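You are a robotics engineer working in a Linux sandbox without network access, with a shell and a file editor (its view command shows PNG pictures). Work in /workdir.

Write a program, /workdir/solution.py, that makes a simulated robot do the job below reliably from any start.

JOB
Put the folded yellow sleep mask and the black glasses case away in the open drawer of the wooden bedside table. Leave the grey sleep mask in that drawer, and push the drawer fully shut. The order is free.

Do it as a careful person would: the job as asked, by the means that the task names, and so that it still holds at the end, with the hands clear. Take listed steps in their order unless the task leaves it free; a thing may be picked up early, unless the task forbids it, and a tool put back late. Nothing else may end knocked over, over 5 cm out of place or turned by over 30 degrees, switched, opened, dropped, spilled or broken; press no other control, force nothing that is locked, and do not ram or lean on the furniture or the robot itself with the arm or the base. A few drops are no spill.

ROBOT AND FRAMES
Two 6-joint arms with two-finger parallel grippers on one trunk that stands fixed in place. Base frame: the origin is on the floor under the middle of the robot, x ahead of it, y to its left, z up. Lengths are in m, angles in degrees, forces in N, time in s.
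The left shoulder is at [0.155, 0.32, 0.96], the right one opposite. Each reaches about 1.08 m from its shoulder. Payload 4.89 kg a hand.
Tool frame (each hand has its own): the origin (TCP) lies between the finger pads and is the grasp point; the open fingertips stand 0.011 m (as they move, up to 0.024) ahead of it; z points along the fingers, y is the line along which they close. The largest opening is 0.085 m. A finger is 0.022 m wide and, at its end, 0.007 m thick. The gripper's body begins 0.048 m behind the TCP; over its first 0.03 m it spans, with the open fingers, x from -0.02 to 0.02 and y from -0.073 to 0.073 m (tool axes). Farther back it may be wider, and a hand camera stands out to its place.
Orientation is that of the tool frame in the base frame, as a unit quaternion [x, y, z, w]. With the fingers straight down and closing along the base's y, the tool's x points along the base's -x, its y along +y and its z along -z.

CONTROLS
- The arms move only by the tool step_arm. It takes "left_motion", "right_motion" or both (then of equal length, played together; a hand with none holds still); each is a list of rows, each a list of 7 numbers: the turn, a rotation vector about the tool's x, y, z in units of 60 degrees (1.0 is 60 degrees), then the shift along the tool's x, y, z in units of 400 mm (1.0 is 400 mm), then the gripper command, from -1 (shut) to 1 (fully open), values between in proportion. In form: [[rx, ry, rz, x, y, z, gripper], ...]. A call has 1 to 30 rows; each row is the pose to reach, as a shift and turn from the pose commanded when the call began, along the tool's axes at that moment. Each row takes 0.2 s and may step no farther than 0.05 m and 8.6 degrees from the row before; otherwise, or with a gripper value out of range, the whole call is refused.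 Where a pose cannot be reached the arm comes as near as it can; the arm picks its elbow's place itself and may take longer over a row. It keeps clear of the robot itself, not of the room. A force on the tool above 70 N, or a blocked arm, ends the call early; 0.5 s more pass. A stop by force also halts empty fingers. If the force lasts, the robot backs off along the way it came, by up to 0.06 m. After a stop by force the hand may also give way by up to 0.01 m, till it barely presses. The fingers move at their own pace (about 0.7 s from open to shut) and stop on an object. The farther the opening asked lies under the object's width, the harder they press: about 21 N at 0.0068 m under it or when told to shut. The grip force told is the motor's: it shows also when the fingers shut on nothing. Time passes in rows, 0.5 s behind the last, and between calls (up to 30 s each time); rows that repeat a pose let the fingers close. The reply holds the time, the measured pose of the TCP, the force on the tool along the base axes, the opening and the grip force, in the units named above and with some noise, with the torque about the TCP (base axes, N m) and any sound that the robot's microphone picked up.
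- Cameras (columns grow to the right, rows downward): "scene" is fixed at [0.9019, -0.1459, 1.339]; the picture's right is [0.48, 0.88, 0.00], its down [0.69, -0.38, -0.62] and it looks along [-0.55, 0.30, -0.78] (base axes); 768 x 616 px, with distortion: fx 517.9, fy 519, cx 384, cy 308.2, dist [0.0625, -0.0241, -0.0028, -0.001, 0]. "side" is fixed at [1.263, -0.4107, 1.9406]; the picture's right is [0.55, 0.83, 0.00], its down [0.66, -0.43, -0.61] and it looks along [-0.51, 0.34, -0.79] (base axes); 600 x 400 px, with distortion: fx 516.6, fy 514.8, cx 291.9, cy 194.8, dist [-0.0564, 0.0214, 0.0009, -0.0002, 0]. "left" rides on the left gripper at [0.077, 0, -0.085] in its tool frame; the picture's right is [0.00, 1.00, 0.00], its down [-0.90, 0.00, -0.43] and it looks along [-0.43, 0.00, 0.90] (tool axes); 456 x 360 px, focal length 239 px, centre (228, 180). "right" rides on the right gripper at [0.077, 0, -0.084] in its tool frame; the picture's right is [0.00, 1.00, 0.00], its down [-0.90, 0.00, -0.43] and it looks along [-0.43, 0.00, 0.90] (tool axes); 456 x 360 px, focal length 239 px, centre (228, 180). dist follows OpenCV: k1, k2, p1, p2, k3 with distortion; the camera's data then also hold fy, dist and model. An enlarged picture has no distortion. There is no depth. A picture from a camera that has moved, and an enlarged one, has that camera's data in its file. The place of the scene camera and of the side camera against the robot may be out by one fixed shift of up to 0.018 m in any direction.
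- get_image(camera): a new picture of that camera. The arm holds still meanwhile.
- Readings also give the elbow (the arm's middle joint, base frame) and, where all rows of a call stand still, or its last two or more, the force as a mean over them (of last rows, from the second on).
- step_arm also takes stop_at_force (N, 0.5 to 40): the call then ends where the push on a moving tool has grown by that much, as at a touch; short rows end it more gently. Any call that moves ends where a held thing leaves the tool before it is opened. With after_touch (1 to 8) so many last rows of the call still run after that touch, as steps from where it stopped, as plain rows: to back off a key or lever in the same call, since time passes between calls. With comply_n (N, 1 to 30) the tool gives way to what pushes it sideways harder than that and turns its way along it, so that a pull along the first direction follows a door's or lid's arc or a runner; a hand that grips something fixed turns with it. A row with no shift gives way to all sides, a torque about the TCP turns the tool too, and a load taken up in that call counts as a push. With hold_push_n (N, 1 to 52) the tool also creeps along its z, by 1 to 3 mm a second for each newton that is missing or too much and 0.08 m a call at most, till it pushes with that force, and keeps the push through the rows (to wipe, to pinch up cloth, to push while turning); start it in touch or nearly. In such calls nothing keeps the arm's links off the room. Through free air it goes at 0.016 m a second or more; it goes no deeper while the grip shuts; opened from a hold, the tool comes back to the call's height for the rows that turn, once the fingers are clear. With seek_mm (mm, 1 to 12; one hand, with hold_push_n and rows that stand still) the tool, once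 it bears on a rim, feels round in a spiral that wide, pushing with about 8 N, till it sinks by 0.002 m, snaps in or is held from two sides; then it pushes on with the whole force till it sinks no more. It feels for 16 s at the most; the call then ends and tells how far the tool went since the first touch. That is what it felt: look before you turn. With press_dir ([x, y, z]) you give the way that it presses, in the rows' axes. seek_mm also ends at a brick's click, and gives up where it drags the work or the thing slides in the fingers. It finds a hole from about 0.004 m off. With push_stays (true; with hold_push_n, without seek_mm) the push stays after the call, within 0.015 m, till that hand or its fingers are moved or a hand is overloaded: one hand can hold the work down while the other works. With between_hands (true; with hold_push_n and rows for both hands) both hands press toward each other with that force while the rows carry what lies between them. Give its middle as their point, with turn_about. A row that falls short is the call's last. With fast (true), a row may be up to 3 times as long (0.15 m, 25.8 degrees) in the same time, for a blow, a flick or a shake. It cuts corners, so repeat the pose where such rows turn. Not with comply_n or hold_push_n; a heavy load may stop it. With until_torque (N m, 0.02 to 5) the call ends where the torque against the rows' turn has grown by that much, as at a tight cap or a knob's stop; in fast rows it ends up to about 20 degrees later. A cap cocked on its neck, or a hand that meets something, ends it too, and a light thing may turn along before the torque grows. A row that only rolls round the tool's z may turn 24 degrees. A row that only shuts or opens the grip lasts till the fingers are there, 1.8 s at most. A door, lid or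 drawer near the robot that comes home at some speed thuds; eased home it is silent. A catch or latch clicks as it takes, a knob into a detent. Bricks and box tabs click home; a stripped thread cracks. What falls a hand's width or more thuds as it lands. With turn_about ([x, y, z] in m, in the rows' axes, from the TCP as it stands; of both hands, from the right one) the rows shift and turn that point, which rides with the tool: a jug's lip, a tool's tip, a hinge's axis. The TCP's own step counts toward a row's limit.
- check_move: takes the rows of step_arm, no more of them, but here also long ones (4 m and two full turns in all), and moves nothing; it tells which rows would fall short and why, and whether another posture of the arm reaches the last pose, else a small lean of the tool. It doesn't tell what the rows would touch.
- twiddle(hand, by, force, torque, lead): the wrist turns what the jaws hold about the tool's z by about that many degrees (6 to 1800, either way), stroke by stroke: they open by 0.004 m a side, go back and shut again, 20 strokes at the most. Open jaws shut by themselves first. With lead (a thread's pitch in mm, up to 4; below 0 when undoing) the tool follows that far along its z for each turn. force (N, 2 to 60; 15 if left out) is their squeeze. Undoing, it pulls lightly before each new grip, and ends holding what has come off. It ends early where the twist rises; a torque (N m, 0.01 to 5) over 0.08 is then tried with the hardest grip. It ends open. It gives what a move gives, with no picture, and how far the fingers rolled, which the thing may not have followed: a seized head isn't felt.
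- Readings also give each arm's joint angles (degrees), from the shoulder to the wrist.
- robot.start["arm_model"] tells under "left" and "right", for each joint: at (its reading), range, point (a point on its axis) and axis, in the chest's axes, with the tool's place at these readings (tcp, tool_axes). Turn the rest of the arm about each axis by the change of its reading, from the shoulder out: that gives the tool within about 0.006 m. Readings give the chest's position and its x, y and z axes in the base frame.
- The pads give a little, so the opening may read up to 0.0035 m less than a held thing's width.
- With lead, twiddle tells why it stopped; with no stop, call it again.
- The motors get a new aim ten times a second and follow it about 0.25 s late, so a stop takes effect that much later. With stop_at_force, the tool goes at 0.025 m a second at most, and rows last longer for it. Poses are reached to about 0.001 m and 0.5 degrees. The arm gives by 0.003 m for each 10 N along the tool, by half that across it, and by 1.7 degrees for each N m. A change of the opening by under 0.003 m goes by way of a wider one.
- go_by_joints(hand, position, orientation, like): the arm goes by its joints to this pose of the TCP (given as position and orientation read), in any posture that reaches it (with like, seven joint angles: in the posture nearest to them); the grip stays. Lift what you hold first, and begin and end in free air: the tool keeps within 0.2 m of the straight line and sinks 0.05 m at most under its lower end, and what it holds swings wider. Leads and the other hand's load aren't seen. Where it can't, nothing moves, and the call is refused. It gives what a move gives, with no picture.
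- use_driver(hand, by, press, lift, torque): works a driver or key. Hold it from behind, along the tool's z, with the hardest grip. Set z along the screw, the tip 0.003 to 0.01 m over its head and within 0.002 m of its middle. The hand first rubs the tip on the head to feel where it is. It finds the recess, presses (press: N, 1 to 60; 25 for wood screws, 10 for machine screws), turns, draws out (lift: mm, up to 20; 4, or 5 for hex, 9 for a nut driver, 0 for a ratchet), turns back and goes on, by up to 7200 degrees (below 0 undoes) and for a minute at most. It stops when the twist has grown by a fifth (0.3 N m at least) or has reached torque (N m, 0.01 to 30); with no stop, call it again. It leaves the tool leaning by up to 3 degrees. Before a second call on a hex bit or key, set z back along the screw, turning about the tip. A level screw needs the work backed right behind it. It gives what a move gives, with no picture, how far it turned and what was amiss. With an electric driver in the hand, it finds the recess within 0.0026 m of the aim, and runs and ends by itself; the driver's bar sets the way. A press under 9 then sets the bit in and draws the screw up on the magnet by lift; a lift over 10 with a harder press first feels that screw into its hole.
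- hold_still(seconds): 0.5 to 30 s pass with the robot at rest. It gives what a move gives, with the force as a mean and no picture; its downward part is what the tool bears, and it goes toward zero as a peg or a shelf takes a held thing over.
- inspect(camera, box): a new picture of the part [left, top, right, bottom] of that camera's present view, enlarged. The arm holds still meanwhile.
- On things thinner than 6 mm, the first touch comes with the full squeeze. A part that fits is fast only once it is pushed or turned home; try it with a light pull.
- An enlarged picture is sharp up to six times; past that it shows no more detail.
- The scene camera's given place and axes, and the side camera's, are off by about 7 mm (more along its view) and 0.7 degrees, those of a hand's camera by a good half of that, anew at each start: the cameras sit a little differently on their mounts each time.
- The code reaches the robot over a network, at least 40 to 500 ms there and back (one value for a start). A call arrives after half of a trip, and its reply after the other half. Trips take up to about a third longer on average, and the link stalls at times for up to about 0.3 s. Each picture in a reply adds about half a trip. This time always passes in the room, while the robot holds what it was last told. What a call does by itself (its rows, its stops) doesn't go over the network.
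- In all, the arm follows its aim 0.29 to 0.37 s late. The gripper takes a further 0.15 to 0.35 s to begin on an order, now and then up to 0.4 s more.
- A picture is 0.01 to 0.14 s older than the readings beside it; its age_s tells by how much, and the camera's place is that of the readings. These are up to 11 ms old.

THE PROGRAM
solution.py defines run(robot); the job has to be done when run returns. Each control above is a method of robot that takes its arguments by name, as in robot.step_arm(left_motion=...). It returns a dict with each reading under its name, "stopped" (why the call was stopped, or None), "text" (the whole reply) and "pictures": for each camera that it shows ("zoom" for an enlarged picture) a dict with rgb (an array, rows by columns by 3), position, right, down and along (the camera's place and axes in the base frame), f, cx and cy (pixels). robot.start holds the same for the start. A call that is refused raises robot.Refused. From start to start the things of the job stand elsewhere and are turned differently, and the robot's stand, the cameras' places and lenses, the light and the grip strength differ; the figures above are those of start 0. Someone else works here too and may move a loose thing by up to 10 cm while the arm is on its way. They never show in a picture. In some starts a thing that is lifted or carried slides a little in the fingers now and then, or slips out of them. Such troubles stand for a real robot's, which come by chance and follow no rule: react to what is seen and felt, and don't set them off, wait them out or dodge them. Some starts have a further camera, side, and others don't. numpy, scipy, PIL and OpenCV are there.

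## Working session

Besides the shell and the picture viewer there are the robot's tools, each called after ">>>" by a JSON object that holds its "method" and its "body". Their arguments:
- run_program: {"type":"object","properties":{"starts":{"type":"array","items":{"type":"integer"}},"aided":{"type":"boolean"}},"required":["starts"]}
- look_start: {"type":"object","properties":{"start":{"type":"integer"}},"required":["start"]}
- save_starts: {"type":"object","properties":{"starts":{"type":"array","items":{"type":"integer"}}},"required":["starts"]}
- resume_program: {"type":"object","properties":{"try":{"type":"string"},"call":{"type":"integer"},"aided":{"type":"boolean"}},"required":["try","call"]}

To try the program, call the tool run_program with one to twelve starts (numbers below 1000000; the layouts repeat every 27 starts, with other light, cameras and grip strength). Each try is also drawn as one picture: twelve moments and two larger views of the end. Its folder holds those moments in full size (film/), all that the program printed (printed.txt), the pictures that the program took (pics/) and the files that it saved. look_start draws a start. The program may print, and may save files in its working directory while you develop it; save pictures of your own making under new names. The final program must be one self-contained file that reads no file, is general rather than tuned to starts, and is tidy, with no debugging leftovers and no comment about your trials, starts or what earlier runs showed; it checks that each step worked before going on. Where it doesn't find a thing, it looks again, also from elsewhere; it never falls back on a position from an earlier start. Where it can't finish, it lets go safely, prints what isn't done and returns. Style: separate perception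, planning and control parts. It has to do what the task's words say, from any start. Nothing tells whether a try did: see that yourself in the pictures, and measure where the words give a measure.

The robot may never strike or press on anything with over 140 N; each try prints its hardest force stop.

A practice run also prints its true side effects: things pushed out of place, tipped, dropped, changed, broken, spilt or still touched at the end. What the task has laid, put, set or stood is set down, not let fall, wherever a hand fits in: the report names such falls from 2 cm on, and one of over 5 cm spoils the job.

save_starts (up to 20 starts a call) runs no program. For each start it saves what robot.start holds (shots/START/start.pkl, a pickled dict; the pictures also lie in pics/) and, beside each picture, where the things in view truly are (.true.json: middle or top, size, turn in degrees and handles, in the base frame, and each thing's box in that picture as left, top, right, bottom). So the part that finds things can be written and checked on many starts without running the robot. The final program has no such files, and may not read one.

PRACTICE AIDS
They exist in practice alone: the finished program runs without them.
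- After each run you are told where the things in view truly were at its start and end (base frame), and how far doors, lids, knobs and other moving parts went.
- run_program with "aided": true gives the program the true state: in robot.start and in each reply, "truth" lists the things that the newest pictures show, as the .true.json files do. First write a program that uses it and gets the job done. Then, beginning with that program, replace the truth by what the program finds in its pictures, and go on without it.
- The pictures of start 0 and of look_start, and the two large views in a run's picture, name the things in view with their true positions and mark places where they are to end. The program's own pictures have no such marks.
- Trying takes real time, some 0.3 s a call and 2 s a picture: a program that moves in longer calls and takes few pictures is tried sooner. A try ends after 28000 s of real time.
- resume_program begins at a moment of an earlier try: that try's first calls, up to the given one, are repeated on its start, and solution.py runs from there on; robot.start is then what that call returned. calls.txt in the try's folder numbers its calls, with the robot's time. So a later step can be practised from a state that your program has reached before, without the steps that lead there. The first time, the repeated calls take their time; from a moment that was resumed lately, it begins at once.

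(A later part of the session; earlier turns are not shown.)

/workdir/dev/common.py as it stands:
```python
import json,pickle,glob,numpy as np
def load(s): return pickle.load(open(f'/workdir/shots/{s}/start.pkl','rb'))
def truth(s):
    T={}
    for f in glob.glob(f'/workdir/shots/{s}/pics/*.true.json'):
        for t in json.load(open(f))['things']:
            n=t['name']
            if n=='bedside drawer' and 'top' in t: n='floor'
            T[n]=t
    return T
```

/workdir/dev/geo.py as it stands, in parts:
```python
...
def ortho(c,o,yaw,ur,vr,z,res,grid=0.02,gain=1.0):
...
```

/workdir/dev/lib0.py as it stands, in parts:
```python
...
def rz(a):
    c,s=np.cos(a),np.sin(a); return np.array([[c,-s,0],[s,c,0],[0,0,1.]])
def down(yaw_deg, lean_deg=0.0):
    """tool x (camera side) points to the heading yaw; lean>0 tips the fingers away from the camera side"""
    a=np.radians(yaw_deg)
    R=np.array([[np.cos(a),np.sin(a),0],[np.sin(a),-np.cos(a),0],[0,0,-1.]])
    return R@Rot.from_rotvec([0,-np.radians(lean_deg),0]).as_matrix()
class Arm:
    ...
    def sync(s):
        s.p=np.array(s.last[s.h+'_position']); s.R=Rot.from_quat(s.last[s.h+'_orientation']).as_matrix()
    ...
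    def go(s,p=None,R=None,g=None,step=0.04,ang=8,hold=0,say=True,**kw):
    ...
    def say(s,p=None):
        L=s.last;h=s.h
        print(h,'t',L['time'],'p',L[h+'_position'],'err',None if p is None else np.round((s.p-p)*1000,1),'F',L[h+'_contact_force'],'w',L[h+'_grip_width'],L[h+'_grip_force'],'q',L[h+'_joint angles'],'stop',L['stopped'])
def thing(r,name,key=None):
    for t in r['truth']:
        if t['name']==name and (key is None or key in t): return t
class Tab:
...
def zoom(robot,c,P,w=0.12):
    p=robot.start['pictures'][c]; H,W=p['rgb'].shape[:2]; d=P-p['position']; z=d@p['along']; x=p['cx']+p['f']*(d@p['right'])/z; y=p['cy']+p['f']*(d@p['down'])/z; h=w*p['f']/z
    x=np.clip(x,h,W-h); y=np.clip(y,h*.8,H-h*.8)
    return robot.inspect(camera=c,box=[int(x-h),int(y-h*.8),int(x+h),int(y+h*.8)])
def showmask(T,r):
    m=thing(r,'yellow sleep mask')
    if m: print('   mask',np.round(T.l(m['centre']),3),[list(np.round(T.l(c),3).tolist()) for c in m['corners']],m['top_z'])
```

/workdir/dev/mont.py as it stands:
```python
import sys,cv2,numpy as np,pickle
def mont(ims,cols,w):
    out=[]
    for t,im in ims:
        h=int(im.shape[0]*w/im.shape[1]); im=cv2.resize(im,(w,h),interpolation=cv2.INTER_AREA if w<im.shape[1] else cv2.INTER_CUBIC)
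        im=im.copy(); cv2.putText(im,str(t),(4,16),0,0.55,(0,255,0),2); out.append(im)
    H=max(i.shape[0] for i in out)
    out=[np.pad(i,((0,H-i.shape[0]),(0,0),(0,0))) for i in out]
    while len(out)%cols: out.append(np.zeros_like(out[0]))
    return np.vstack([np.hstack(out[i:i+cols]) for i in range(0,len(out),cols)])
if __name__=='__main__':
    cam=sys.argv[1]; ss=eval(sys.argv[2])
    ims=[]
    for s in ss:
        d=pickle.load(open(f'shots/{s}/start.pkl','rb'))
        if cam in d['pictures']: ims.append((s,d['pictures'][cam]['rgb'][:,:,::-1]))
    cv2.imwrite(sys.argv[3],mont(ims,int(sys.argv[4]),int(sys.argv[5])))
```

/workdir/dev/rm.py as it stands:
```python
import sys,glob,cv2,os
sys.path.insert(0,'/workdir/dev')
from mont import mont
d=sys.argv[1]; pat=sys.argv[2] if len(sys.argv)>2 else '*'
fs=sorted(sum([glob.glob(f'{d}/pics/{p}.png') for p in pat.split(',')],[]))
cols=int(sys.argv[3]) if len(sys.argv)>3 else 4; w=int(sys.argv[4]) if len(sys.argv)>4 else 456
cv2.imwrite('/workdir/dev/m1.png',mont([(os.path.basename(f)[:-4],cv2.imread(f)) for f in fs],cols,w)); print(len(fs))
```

View /workdir/dev/m1.png

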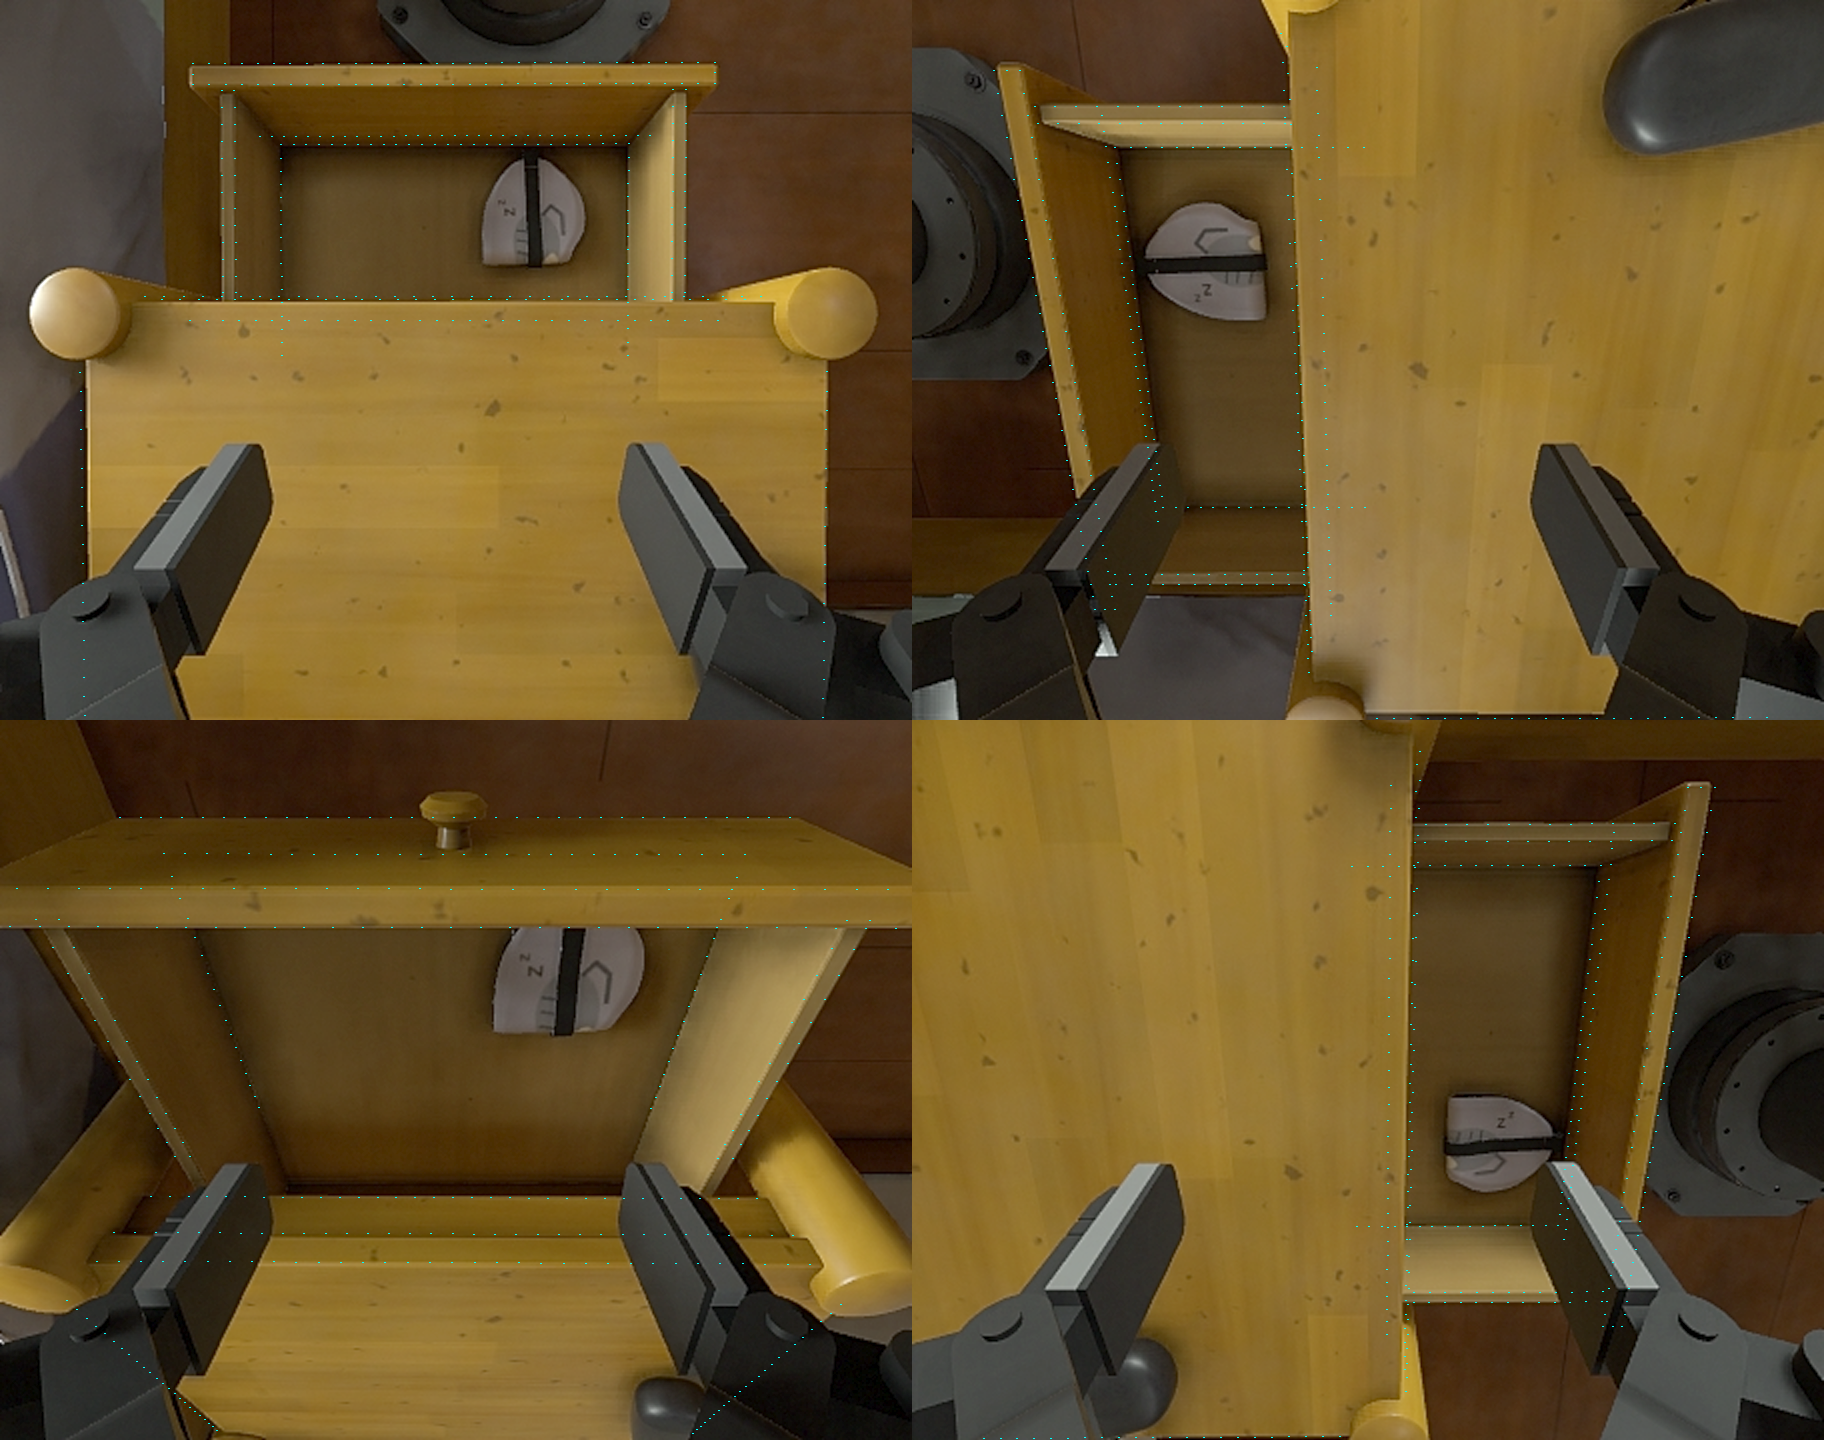

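```bash
cd /workdir; cat >> dev/lib0.py <<'E'
def tip(w): return 0.011+np.sqrt(0.0575**2-(w/2-0.0055)**2)-0.044
def maskframe(T,r):
    m=thing(r,'yellow sleep mask'); c=np.array(m['corners'])[:,:2]
    f=c[3]-c[0]; f/=np.linalg.norm(f); ax=np.array([-f[1],f[0]])
    if ax@(c[0]-c[2])<0: ax=-ax
    return np.array(m['centre']),ax,f,(c[0]+c[3])/2
E
cat > dev/e5.py <<'E'
def run(robot):
    T=Tab(robot.start)
    L=Arm(robot,'left'); R=Arm(robot,'right')
    def see(cam='scene'):
        robot.get_image(camera='right'); r=zoom(robot,cam,R.p,0.13); showmask(T,r); return r
    L.go(T.w(0.15,0.3,0.75),down(T.yaw+180),say=False)
    c,ax,f,fold=maskframe(T,robot.start)
    g=np.r_[fold-0.035*ax-0.005*f,0.56]
    yaw=np.degrees(np.arctan2(-ax[1],-ax[0]))
    R.go(g,down(yaw),hold=2)
    g[2]=0.515; R.go(g,hold=1)
    g[2]=0.495; R.go(g,step=0.002,stop_at_force=3); see()
    rows=[[0,0,0,0,0,0,float(x)] for x in [1,1,1]+list(np.linspace(0.9,-1,20))+[-1]*4]
    R.last=robot.step_arm(right_motion=rows,hold_push_n=4); R.sync(); R.g=-1; R.say(); print(R.last['text'].split('\n')[-2:]); see()
    R.go(R.p+[0,0,0.05],step=0.015,hold=2); see()
    R.go(T.w(-0.085,-0.11,0.56),down(T.yaw+90),step=0.03,hold=1)
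    R.go(T.w(-0.075,-0.10,0.37),step=0.02,hold=2); see('side')
    R.go(T.w(-0.075,-0.10,0.337),step=0.003,stop_at_force=3); see('side')
    for w in (0.03,0.05,0.07):
        R.go(g=2*w/0.085-1,hold=3); see('side')
    R.go(R.p+[0,0,0.04],step=0.01,hold=2); see('side')
    R.go(R.p+[0,0,0.15],hold=2); see('side')
E
cat dev/lib0.py dev/e5.py > solution.py
```

```text
(no output)
```

>>> {"method": "run_program", "body": {"starts": [4], "aided": true}}

```text
start 4: the program ran to its end; ended at 40 s after 34 calls; force stops 0; side effects: none; picture: runs/008_start4/film.png
truly, at the start (base frame, m): yellow sleep mask middle [0.576, -0.311, 0.498]; bedside drawer top [0.547, 0.188, 0.307], turned -45.0 degrees; glasses case middle [0.661, 0.197, 0.493], turned -67.0 degrees; bedside drawer middle [0.529, 0.17, 0.338], slid to 0.198 (shut 0.0, open 0.27)
truly, at the end (base frame, m): yellow sleep mask middle [0.558, 0.074, 0.315]; bedside drawer top [0.547, 0.188, 0.307], turned -45.0 degrees; glasses case middle [0.661, 0.197, 0.493], turned -67.0 degrees; bedside drawer middle [0.529, 0.17, 0.338], slid to 0.198 (shut 0.0, open 0.27); grey sleep mask middle [0.43, 0.176, 0.315]
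truly, parts that move: bedside drawer slides from 0 (shut) to 270 (open) mm: 198 at the start, 198 to 198 on the way, 198 at the end
.5] w 0.01 24.9 q [-2.2, 56.1, 0.0, 113.3, 169.2, 89.9, -24.7] stop None
   mask [-0.332 -0.374  0.558] [[-0.286, -0.378, 0.549], [-0.383, -0.349, 0.567], [-0.387, -0.366, 0.558], [-0.295, -0.404, 0.538]] 0.593
right t 23.1 p [0.5639, 0.0518, 0.5616] err [-0.8  1.7  1.6] F [-0.2, 0.5, -0.4] w 0.01 24.4 q [32.0, 64.3, 0.0, 86.0, 150.4, 90.2, 76.7] stop None
right t 26.3 p [0.5642, 0.0616, 0.3688] err [-0.5 -2.7 -1.2] F [1.0, -0.1, 0.2] w 0.01 24.2 q [32.7, 88.8, 0.0, 67.2, 156.1, 90.2, 77.4] stop None
   mask [-0.078 -0.088  0.357] [[-0.062, -0.133, 0.348], [-0.071, -0.033, 0.368], [-0.087, -0.033, 0.358], [-0.093, -0.132, 0.338]] 0.391
right t 29.4 p [0.5659, 0.064, 0.3395] err [ 1.2 -0.3  2.5] F [-1.0, 0.8, 1.7] w 0.01 24.7 q [32.8, 92.9, 0.0, 62.6, 155.6, 90.2, 77.5] stop stopped in row 11 (right hand): the force on the tool changed by as much as was asked; the commanded pose now lies on the row's line, as far along as the tool got
   mask [-0.075 -0.088  0.329] [[-0.06, -0.132, 0.319], [-0.067, -0.032, 0.339], [-0.083, -0.033, 0.328], [-0.09, -0.132, 0.309]] 0.362
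right t 31.7 p [0.5657, 0.0634, 0.3392] err [-0.2 -0.6 -0.3] F [-0.4, -0.7, 1.4] w 0.0303 0.0 q [32.7, 93.0, 0.0, 62.6, 155.7, 90.2, 77.5] stop None
   mask [-0.075 -0.088  0.328] [[-0.059, -0.135, 0.323], [-0.065, -0.03, 0.336], [-0.08, -0.029, 0.337], [-0.093, -0.135, 0.31]] 0.356
right t 33.8 p [0.5657, 0.0633, 0.3392] err [ 0.  -0.1  0. ] F [-0.2, 0.0, 0.7] w 0.0498 0.0 q [32.7, 93.0, 0.0, 62.6, 155.7, 90.2, 77.5] stop None
   mask [-0.075 -0.086  0.324] [[-0.066, -0.028, 0.323], [-0.081, -0.028, 0.323], [-0.105, -0.138, 0.315], [-0.052, -0.134, 0.328]] 0.352
right t 36.0 p [0.5657, 0.0634, 0.3392] err [0.  0.1 0. ] F [-0.4, 0.8, 0.0] w 0.0703 0.0 q [32.7, 93.0, 0.0, 62.6, 155.7, 90.2, 77.5] stop None
   mask [-0.073 -0.088  0.315] [[-0.032, -0.064, 0.318], [-0.083, -0.03, 0.315], [-0.119, -0.14, 0.315], [-0.037, -0.136, 0.317]] 0.328
right t 38.1 p [0.5658, 0.0638, 0.3795] err [0.1 0.4 0.3] F [1.0, 0.8, -0.6] w 0.0703 0.0 q [32.8, 87.6, 0.0, 68.0, 155.6, 90.2, 77.6] stop None
   mask [-0.073 -0.088  0.315] [[-0.032, -0.064, 0.318], [-0.083, -0.03, 0.315], [-0.119, -0.14, 0.315], [-0.037, -0.136, 0.317]] 0.328
right t 40.2 p [0.5655, 0.0642, 0.5296] err [-0.3  0.4  0.1] F [0.4, -0.2, 0.4] w 0.0703 0.1 q [32.8, 68.7, 0.0, 82.1, 151.0, 90.2, 77.6] stop None
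   mask [-0.073 -0.088  0.315] [[-0.032, -0.064, 0.318], [-0.083, -0.03, 0.315], [-0.119, -0.14, 0.315], [-0.037, -0.136, 0.317]] 0.328
```

```bash
cd /workdir; python3 dev/rm.py runs/008_start4 '0[0-9][1-9]*,0[1-9]0*' 6 300
```

```text
20
```

View /workdir/dev/m1.png

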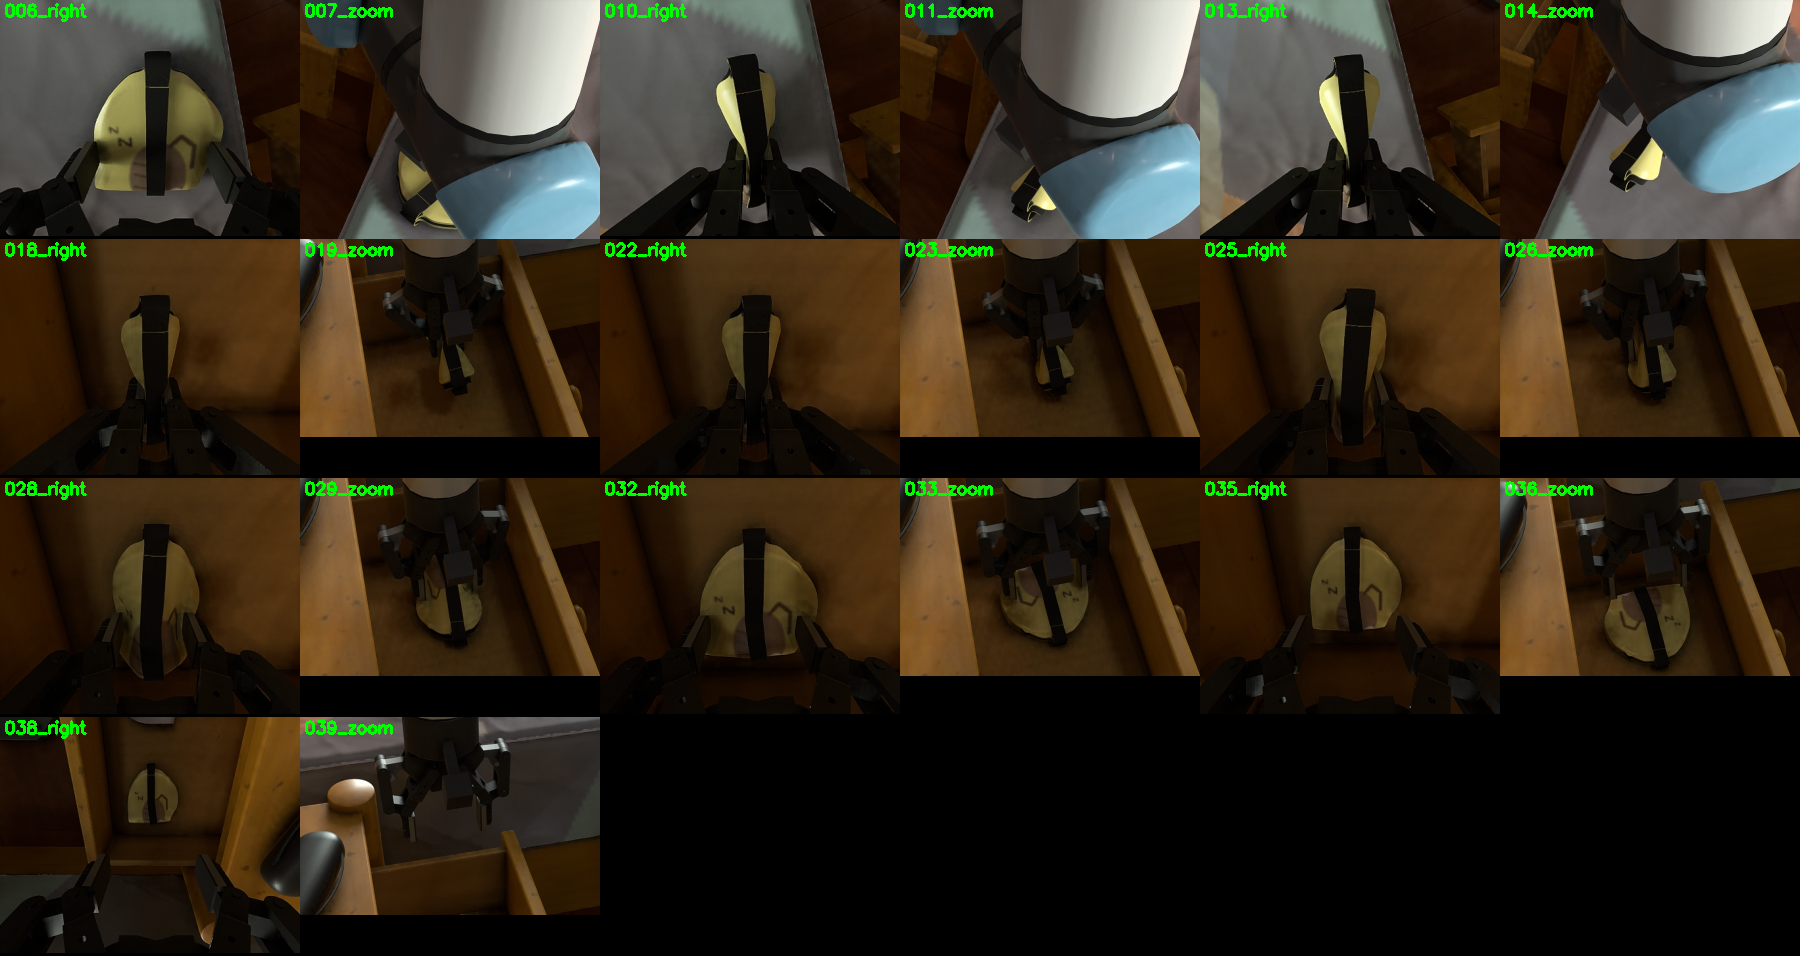

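```bash
cd /workdir; head -n 9 runs/008_start4/printed.txt | cut -c1-220 | sed 's/stopped in row.*//'
```

```text
right t 4.5 p [0.5905, -0.3082, 0.5618] err [ 0.7 -0.9  1.8] F [-0.6, 0.3, -0.5] w 0.0853 0.0 q [-2.4, 57.2, 0.0, 112.8, 170.0, 90.1, -25.0] stop None
right t 5.8 p [0.5895, -0.3058, 0.5167] err [-0.3  1.5  1.7] F [0.3, 0.4, -0.3] w 0.0853 0.0 q [-2.2, 63.7, 0.0, 109.9, 173.6, 90.0, -24.7] stop None
right t 7.7 p [0.5895, -0.3066, 0.5065] err [-0.3  0.7 11.5] F [-0.1, -1.1, 1.8] w 0.0853 0.2 q [-2.2, 65.1, 0.0, 109.1, 174.2, 90.0, -24.8] stop 
   mask [-0.332 -0.374  0.497] [[-0.273, -0.361, 0.497], [-0.336, -0.326, 0.493], [-0.387, -0.358, 0.497], [-0.305, -0.438, 0.498]] 0.507
right t 17.6 p [0.5899, -0.3059, 0.5208] err None F [0.3, -0.4, 4.6] w 0.01 25.6 q [-2.2, 63.1, 0.0, 110.1, 173.1, 89.8, -24.7] stop None
['chest position: [-0.0, -0.0, 0.96]', 'chest axes: [[1.0, 0.0, 0.0001], [0.0, 1.0, 0.0], [-0.0001, 0.0, 1.0]]']
   mask [-0.332 -0.375  0.51 ] [[-0.286, -0.379, 0.5], [-0.384, -0.353, 0.519], [-0.387, -0.368, 0.51], [-0.294, -0.406, 0.492]] 0.544
right t 19.7 p [0.5892, -0.3057, 0.5696] err [-0.7  0.2 -1.2] F [0.5, -0.1, -0.5] w 0.01 24.9 q [-2.2, 56.1, 0.0, 113.3, 169.2, 89.9, -24.7] stop None
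   mask [-0.332 -0.374  0.558] [[-0.286, -0.378, 0.549], [-0.383, -0.349, 0.567], [-0.387, -0.366, 0.558], [-0.295, -0.404, 0.538]] 0.593
```

```bash
cd /workdir/dev; cat > opt1.py <<'E'
import numpy as np,sys
from lib0 import *
from scipy.optimize import differential_evolution
def boxpts(lo,hi,d=0.012):
    g=np.stack(np.meshgrid(*[np.linspace(a,b,max(2,int(np.ceil((b-a)/d))+1)) for a,b in zip(lo,hi)],indexing='ij'),-1).reshape(-1,3)
    on=(np.isclose(g,lo)|np.isclose(g,hi)).sum(1)>=2
    return g[on]
def hand(w):
    t=tip(w); k=np.interp(w,[0,0.03,0.068,0.085],[0.064,0.067,0.070,0.076])
    P=[]
    for s in(1,-1):
        P.append(boxpts([-0.011,w/2,t-0.04],[0.011,w/2+0.012,t])*[1,s,1])
        P.append(boxpts([-0.019,w/2,-0.06],[0.019,w/2+0.018,t-0.036])*[1,s,1])
        P.append(boxpts([-0.015,0.04,-0.095],[0.015,k,t-0.04])*[1,s,1])
    a=np.linspace(0,2*np.pi,16,endpoint=False)
    for z in np.arange(-0.10,-0.2,-0.015): P.append(np.c_[0.039*np.cos(a),0.039*np.sin(a),np.full(16,z)])
    P.append(boxpts([-0.056,-0.018,-0.122],[-0.035,0.018,-0.083]))
    P.append(boxpts([-.013]*3,[.013]*3)@Rot.from_rotvec([0,-np.radians(25.5),0]).as_matrix().T+[0.083,0,-0.099])
    return np.vstack(P)
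s=float(sys.argv[1]); maxlean=float(sys.argv[2]); shift=float(sys.argv[3])
def boxes(swept):
    B=np.array([[0,-.241,.454,.38,.241,.4725],[.012,-.22,.42,.38,.22,.454],[.0115-s,-.2,.29,.0275-s,.2,.413],[.0275-s,.172,.3,.3,.183,.405],[.0275-s,-.183,.3,.3,-.172,.405]])
    if swept: B[:,2]=-1
    return B
B0,B1=boxes(0),boxes(1)
def sdf(P,B):
    q=np.maximum(B[:,None,:3]-P,P-B[:,None,3:]); return (np.linalg.norm(np.maximum(q,0),axis=-1)+np.minimum(q.max(-1),0)).min()
a=np.linspace(0,2*np.pi,24,endpoint=False)
CASE=np.c_[np.sign(np.cos(a+.01))*(0.0795-0.027)+0.027*np.cos(a+.01),np.sign(np.sin(a+.01))*0.005+0.027*np.sin(a+.01)]
MASK=np.array([[0,-.042],[0,.042],[.02,.048],[.045,.05],[.07,.04],[.09,.025],[.106,0],[.09,-.025],[.07,-.04],[.045,-.048],[.02,-.047]])
GREY=np.c_[0.146-s-MASK[:,0],0.074+MASK[:,1]]
D=np.c_[np.cos(np.arange(72)*np.pi/36),np.sin(np.arange(72)*np.pi/36)]
def gap(A,B): return ((B@D.T).min(0)-(A@D.T).max(0)).max()
HC,HM=hand(0.074),hand(0.07)
def put(S,u,v,y): return S@rz(np.radians(y))[:2,:2].T+[u,v]
def clear(H,O,u,v,z,y,l,sh):
    P=H@down(y,l).T+[u,v,z]
    return min(sdf(P,B0),sdf(P-[sh,0,-0.02],B1),sdf(P+[0,0,0.02],B0),sdf(O-[sh,0,-0.02],B1),sdf(O,B0))
def f(x,say=False):
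    u,v,y,l,e,sh,u2,v2,y2,l2,side,sh2=x
    C=put(CASE+[e,0],u,v,y); M=put((MASK-[0.035,0])*[np.sign(side),1],u2,v2,y2)
    c1=clear(HC,np.c_[C,np.full(len(C),0.327)],u,v,0.33,y,l,sh)
    Mh=put((MASK-[0.035,0])*[np.sign(side),0.4],u2,v2,y2)
    c2=clear(HM,np.c_[Mh,np.full(len(M),0.33)],u2,v2,0.339,y2,l2,sh2)
    Fi=put(np.array([[-.011,-.048],[.011,-.048],[.011,.048],[-.011,.048]]),u,v,y)
    g=[gap(C,GREY),gap(Fi,GREY)+0.004,gap(M,GREY),gap(M,C),sdf(np.c_[M,np.full(len(M),0.32)],B0)]
    if say: print(np.round(x,3),'\n clear',round(c1,4),round(c2,4),'gaps',np.round(g,4))
    return -min(c1,c2,min(g)+0.006)
for seed in range(2):
    r=differential_evolution(f,[(-.2,0),(-.15,.15),(-180,180),(-maxlean,maxlean),(-.015,.015),(0,shift),(-.2,0),(-.15,.15),(-180,180),(-maxlean,maxlean),(-1,1),(0,shift)],seed=seed,popsize=10,maxiter=350,tol=1e-4,polish=False,recombination=0.9)
    f(r.x,True)
E
(timeout 550 python3 opt1.py 0.198 15 0.06 > o1.txt & timeout 550 python3 opt1.py 0.198 0.01 0.0001 > o2.txt; wait); cat o1.txt o2.txt
```

```text
[-8.2000e-02 -1.4600e-01 -9.0010e+01 -1.2507e+01  1.5000e-02  4.0000e-03
 -8.1000e-02 -2.9000e-02 -0.0000e+00 -1.5000e+01  1.4100e-01  2.7000e-02] 
 clear 0.0115 0.0114 gaps [0.1079 0.1655 0.0054 0.0054 0.0544]
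[-1.7300e-01 -4.9000e-02  5.0277e+01 -1.2534e+01 -9.0000e-03  0.0000e+00
 -7.9000e-02 -8.2000e-02 -9.4139e+01 -5.4680e+00 -9.0000e-02  5.0000e-03] 
 clear 0.0059 0.0066 gaps [0.0267 0.0879 0.0382 0.0088 0.044 ]
[-8.00000e-02 -3.50000e-02 -1.31513e+02 -4.00000e-03  9.00000e-03
  0.00000e+00 -1.78000e-01  1.50000e-01 -8.91620e+01  1.00000e-02
 -3.87000e-01  0.00000e+00] 
 clear 0.0156 0.0022 gaps [0.0023 0.0266 0.0092 0.1133 0.0026]
[-1.75000e-01 -3.00000e-02 -1.30153e+02 -1.00000e-02  5.00000e-03
  0.00000e+00 -8.70000e-02 -1.08000e-01  4.94700e+01  8.00000e-03
  2.52000e-01  0.00000e+00] 
 clear 0.0044 0.0068 gaps [0.0079 0.0747 0.0767 0.0352 0.0102]
```

```bash
cd /workdir/dev; python3 - <<'E'
s=open('opt1.py').read()
s=s.replace("    if say: print(np.round(x,3),","    ins=lambda S:min(S[:,0].min()-(.0275-s),0.172-abs(S[:,1]).max())\n    g[-1]=ins(M); g.append(ins(C)-0.003)\n    if say: print(np.round(x,3).tolist(),")
s=s.replace("range(2)","range(5)").replace("maxiter=350","maxiter=300").replace("f(r.x,True)","f(r.x,True); sys.stdout.flush()")
open('opt1.py','w').write(s)
E
export OMP_NUM_THREADS=1 OPENBLAS_NUM_THREADS=1; (timeout 550 python3 opt1.py 0.198 15 0.06 > o1.txt & timeout 550 python3 opt1.py 0.255 0.01 0.0001 > o2.txt; wait); cat o1.txt; echo; cat o2.txt
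```

```text
[-0.06, -0.031, 145.438, 4.789, -0.015, 0.037, -0.088, -0.121, -71.874, 4.109, -0.028, 0.0] 
 clear 0.0109 0.0109 gaps [0.0049 0.0242 0.0804 0.0049 0.0049 0.0468]
[-0.063, -0.036, 140.696, 3.499, -0.015, 0.033, -0.096, -0.104, 50.004, 7.346, -0.211, 0.0] 
 clear 0.0131 0.0131 gaps [0.0071 0.0299 0.077  0.0071 0.0094 0.0455]
[-0.067, -0.096, -139.564, -0.538, -0.001, 0.016, -0.122, -0.025, 6.8, 2.841, 0.079, 0.0] 
 clear 0.0116 0.0116 gaps [0.0655 0.0822 0.0056 0.0056 0.0086 0.0087]
[-0.06, -0.029, 148.921, 4.922, -0.015, 0.038, -0.088, -0.123, -76.039, 4.27, -0.479, 0.0] 
 clear 0.0107 0.0107 gaps [0.0047 0.0203 0.0807 0.0047 0.0047 0.0454]
[-0.085, -0.023, 26.749, -11.121, 0.009, 0.009, -0.079, -0.125, 76.535, -6.258, 0.395, 0.009] 
 clear 0.0091 0.0092 gaps [0.0032 0.0056 0.0834 0.0031 0.0033 0.0147]

[-0.089, -0.085, 55.728, -0.0, 0.014, 0.0, -0.176, -0.031, -179.999, -0.009, -0.628, 0.0] 
 clear 0.0201 0.0163 gaps [0.0533 0.0807 0.0121 0.0114 0.0163 0.0219]
[-0.142, -0.076, -49.567, -0.009, 0.001, 0.0, -0.077, -0.023, -141.67, 0.009, -0.644, 0.0] 
 clear 0.0213 0.0213 gaps [0.0343 0.069  0.0153 0.0153 0.0941 0.0185]
[-0.138, -0.085, -39.564, -0.007, 0.003, 0.0, -0.077, -0.01, 141.672, 0.008, -0.913, 0.0] 
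 clear 0.0213 0.0213 gaps [0.0508 0.0731 0.0153 0.0153 0.0971 0.0183]
[-0.084, -0.038, 125.435, 0.001, -0.013, 0.0, -0.159, -0.09, -35.334, 0.006, 0.211, 0.0] 
 clear 0.0152 0.0152 gaps [0.0092 0.0646 0.0626 0.0092 0.0155 0.0471]
[-0.14, -0.041, 35.434, -0.01, 0.003, 0.0, -0.082, -0.099, 128.383, 0.01, -0.457, 0.0] 
 clear 0.0175 0.0175 gaps [0.0115 0.026  0.0861 0.0115 0.0145 0.0145]
```

```bash
cd /workdir; cat > dev/e6.py <<'E'
def run(robot):
    T=Tab(robot.start); T.o=T.w(0.012,0,0)
    L=Arm(robot,'left'); R=Arm(robot,'right')
    out=[]
    def view(A,*a,**k):
        A.go(*a,hold=3,**k)
        r=robot.get_image(camera=A.h); c=r['pictures'][A.h]; c['tcp']=A.p; c['R']=A.R; c['w']=A.last[A.h+'_grip_width']; c['truth']=r['truth']; out.append(c)
        t=thing(r,'glasses case'); print('   case',t and (np.round(T.l(t['centre']),4),t['yaw']-T.yaw,t['tilt'],t['foot_top_z']))
    R.go(T.w(-0.33,-0.45,0.75),down(T.yaw+180,0),say=False)
    t=thing(robot.start,'glasses case'); c=np.array(t['centre']); yaw=t['yaw']
    if np.cos(np.radians(yaw))>0: yaw+=180
    view(L,c+[0,0,0.10],down(yaw+70,25),say=False)
    view(L,c+[0,0,0.10],down(yaw-70,25),say=False)
    view(L,c+[0,0,0.10],down(yaw,25),say=False)
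    view(L,c+[0,0,0.08],down(yaw),say=False)
    view(L,c+[0,0,0.003],step=0.015)
    view(L,g=-1)
    view(L,c+[0,0,0.033],step=0.01)
    print(robot.hold_still(seconds=1)['left_contact_force'])
    view(L,T.w(-0.083,-0.096,0.53),down(T.yaw-139.5),step=0.025)
    view(L,T.w(-0.083,-0.096,0.35),step=0.01,stop_at_force=6)
    L.go(T.w(-0.069,-0.096,0.338),step=0.005,stop_at_force=6)
    view(L,T.w(-0.069,-0.096,0.32),step=0.0015,stop_at_force=3)
    view(L,g=2*0.074/0.085-1)
    L.go(T.w(-0.083,-0.096,0.37),step=0.005,stop_at_force=6)
    view(L,T.w(-0.083,-0.096,0.53),step=0.02)
    view(L,T.w(0.0,-0.02,0.62),down(T.yaw+180,-20),g=1)
    pickle.dump(out,open('e6.pkl','wb'))
E
cat dev/lib0.py dev/e6.py > solution.py; cd dev; python3 - <<'E'
from geo import *
from common import *
o=np.array([0.4764,0.3291])+0.012*np.array([.7071,.7071])
c=pickle.load(open('cal007.pkl','rb'))
ims=[ortho(c[0],o,45,(-0.6,0.6),(-0.7,1.3),0.0,0.003,0.1,1.6),ortho(load(3)['pictures']['side'],o,45,(-0.6,0.6),(-0.7,1.3),0.0,0.003,0.1,1.8)]
ims2=[ortho(load(0)['pictures']['side'],o,45,(-0.6,0.6),(-0.7,1.3),0.49,0.003,0.1,1.3),ortho(load(22)['pictures']['side'],o,45,(-0.6,0.6),(-0.7,1.3),0.75,0.003,0.1,1.3)]
cv2.imwrite('m2.png',np.vstack([np.hstack(ims),np.hstack(ims2)]))
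E
```

```text
(no output)
```

>>> {"method": "run_program", "body": {"starts": [5], "aided": true}}

```text
start 5: the program ran to its end; ended at 56 s after 30 calls; force stops 0; side effects: glasses case was dropped, not set down; glasses case was let fall 14 cm into its place; picture: runs/009_start5/film.png
truly, at the start (base frame, m): yellow sleep mask middle [0.506, -0.169, 0.498]; bedside drawer top [0.476, 0.329, 0.307], turned -45.0 degrees; glasses case middle [0.614, 0.41, 0.493], turned -123.0 degrees; bedside drawer middle [0.458, 0.311, 0.338], slid to 0.198 (shut 0.0, open 0.27)
truly, at the end (base frame, m): yellow sleep mask middle [0.506, -0.169, 0.498]; bedside drawer top [0.476, 0.329, 0.307], turned -45.0 degrees; glasses case middle [0.427, 0.283, 0.331], turned -45.0 degrees; bedside drawer middle [0.458, 0.311, 0.338], slid to 0.198 (shut 0.0, open 0.27); grey sleep mask middle [0.358, 0.319, 0.314]
truly, parts that move: bedside drawer slides from 0 (shut) to 270 (open) mm: 198 at the start, 198 to 198 on the way, 198 at the end
 the held thing left the tool; the commanded pose is now the measured one
   case (array([ 0.1994, -0.029 ,  0.504 ]), -170.0, 83, [0.469, 0.539])
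left t 27.3 p [0.614, 0.4098, 0.525] err [ 0.  -0.2 -1. ] F [-0.1, 0.6, -1.5] w 0.0351 36.7 q [-12.9, 62.8, 0.0, 108.5, 171.4, 90.0, 43.9] stop None
   case (array([ 0.2001, -0.0297,  0.533 ]), -170.0, 83, [0.498, 0.567])
[0.3, 0.4, -0.2]
left t 33.2 p [0.4928, 0.2115, 0.5291] err [-0.9  0.6 -0.9] F [0.5, 0.4, -1.1] w 0.0351 36.6 q [9.6, 61.5, 0.0, 120.3, 182.0, 90.1, 94.9] stop None
   case (array([-0.0382, -0.0587,  0.537 ]), -142.0, 83, [0.502, 0.572])
left t 37.8 p [0.4936, 0.2106, 0.4585] err [-1.000e-01 -3.000e-01  1.085e+02] F [0.7, -0.7, -1.2] w 0.0351 36.2 q [9.9, 72.2, 0.0, 114.0, 186.4, 90.6, 95.5] stop stopped in row 9 (left hand): the force on the tool changed by as much as was asked; the commanded pose now lies on the row's line, as far along as the tool got
   case (array([-0.041 , -0.0615,  0.485 ]), -141.0, 85, [0.424, 0.546])
left t 39.5 p [0.4938, 0.2107, 0.4588] err [ -9.8 -10.1 120.8] F [-1.8, -1.8, 1.2] w 0.0351 37.0 q [9.7, 72.2, 0.0, 114.1, 186.5, 90.3, 95.4] stop stopped in row 2 (left hand): the force on the tool changed by as much as was asked; the commanded pose now lies on the row's line, as far along as the tool got
left t 40.8 p [0.4937, 0.2109, 0.4589] err [ -9.9  -9.9 138.9] F [-1.0, -0.4, 0.7] w 0.0351 36.2 q [9.7, 72.1, 0.0, 114.0, 186.0, 90.3, 95.3] stop stopped in row 3 (left hand): the force on the tool changed by as much as was asked; the commanded pose now lies on the row's line, as far along as the tool got
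   case (array([-0.041 , -0.0615,  0.485 ]), -141.0, 85, [0.424, 0.546])
left t 43.6 p [0.4937, 0.2109, 0.4588] err [ 0.   0.  -0.1] F [-0.3, 0.1, -0.7] w 0.074 0.0 q [9.8, 72.1, 0.0, 114.0, 186.0, 90.3, 95.4] stop None
   case (array([-0.0792,  0.0021,  0.331 ]), -90.0, 10, [0.298, 0.363])
left t 48.6 p [0.4939, 0.2108, 0.3692] err [ 0.2 -0.1 -0.8] F [-0.8, -0.1, -0.7] w 0.074 0.0 q [9.8, 84.8, 0.0, 104.0, 188.7, 90.3, 95.4] stop None
left t 51.9 p [0.4937, 0.2107, 0.5299] err [ 0.  -0.2 -0.1] F [0.8, 0.6, -0.8] w 0.074 0.0 q [9.8, 61.3, 0.0, 120.1, 181.4, 90.3, 95.4] stop None
   case (array([-0.0792,  0.0021,  0.331 ]), -90.0, 10, [0.298, 0.363])
left t 55.1 p [0.4983, 0.3244, 0.6204] err [-0.3  1.1  0.4] F [-0.6, -0.8, -0.2] w 0.0847 0.0 q [-11.4, 45.1, 0.0, 122.6, 150.8, 78.9, 31.8] stop None
   case (array([-0.0792,  0.0021,  0.331 ]), -90.0, 10, [0.298, 0.363])
```

View /workdir/dev/m2.png

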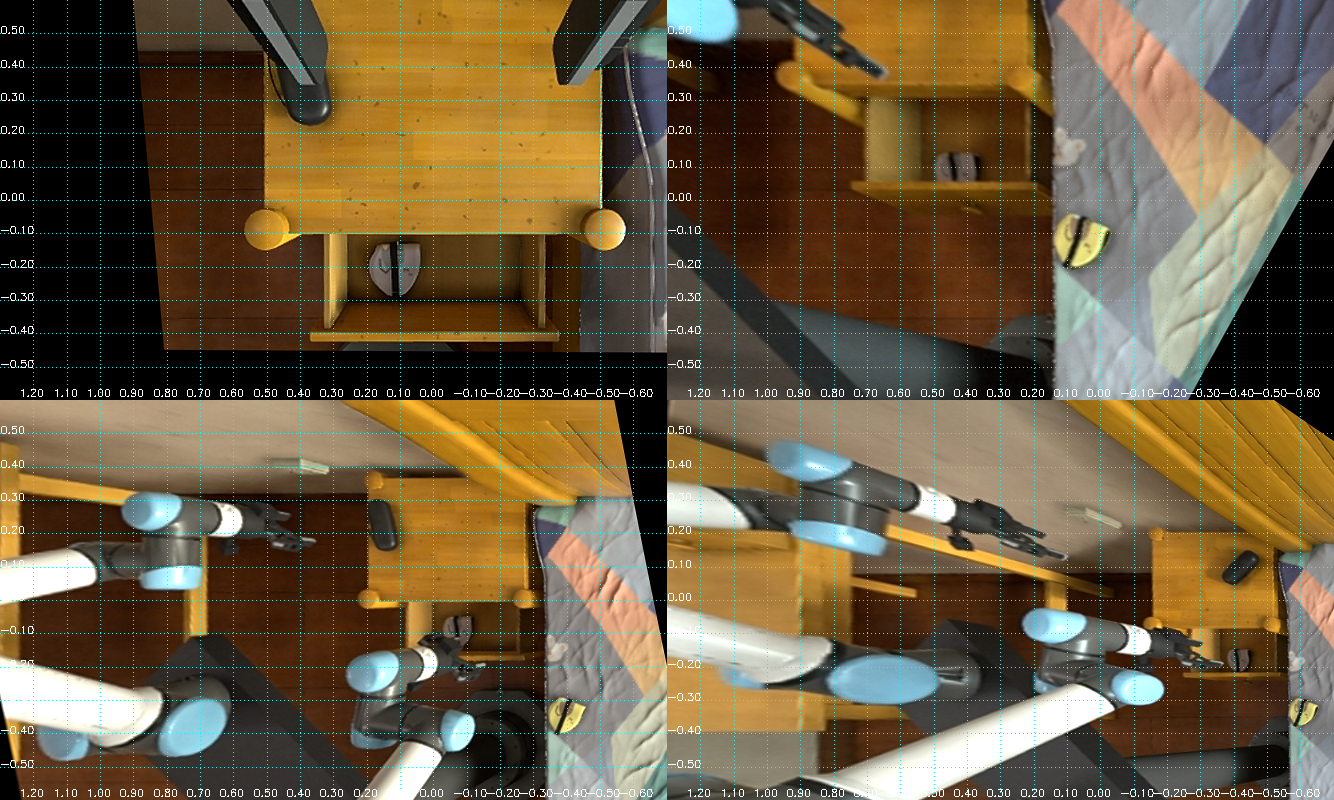

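```bash
cd /workdir; head -n 11 runs/009_start5/printed.txt | cut -c1-260; python3 dev/rm.py runs/009_start5 '0[0-9][1-9]*,0[1-9]0*' 4 400
```

```text
   case (array([ 0.1429, -0.0403,  0.493 ]), -168.0, 1, [0.472, 0.514])
   case (array([ 0.1429, -0.0403,  0.493 ]), -168.0, 1, [0.472, 0.514])
   case (array([ 0.1429, -0.0403,  0.493 ]), -168.0, 1, [0.472, 0.514])
   case (array([ 0.198, -0.053,  0.493]), -168.0, 1, [0.472, 0.513])
left t 22.3 p [0.6194, 0.4077, 0.5098] err [ 5.4 -2.3 13.8] F [1.7, -8.7, 31.4] w 0.0861 0.1 q [-13.3, 65.6, 0.0, 108.0, 176.3, 88.4, 43.0] stop None
   case (array([ 0.1987, -0.0523,  0.492 ]), -168.0, 2, [0.469, 0.515])
left t 24.8 p [0.6134, 0.4096, 0.4962] err [ -6.    1.9 -13.6] F [-0.7, -0.4, 5.5] w 0.0351 36.9 q [-12.9, 66.8, 0.0, 106.4, 173.4, 90.1, 43.9] stop stopped in row 4 (left hand): the held thing left the tool; the commanded pose is now the measured one
   case (array([ 0.1994, -0.029 ,  0.504 ]), -170.0, 83, [0.469, 0.539])
left t 27.3 p [0.614, 0.4098, 0.525] err [ 0.  -0.2 -1. ] F [-0.1, 0.6, -1.5] w 0.0351 36.7 q [-12.9, 62.8, 0.0, 108.5, 171.4, 90.0, 43.9] stop None
   case (array([ 0.2001, -0.0297,  0.533 ]), -170.0, 83, [0.498, 0.567])
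[0.3, 0.4, -0.2]
13
```

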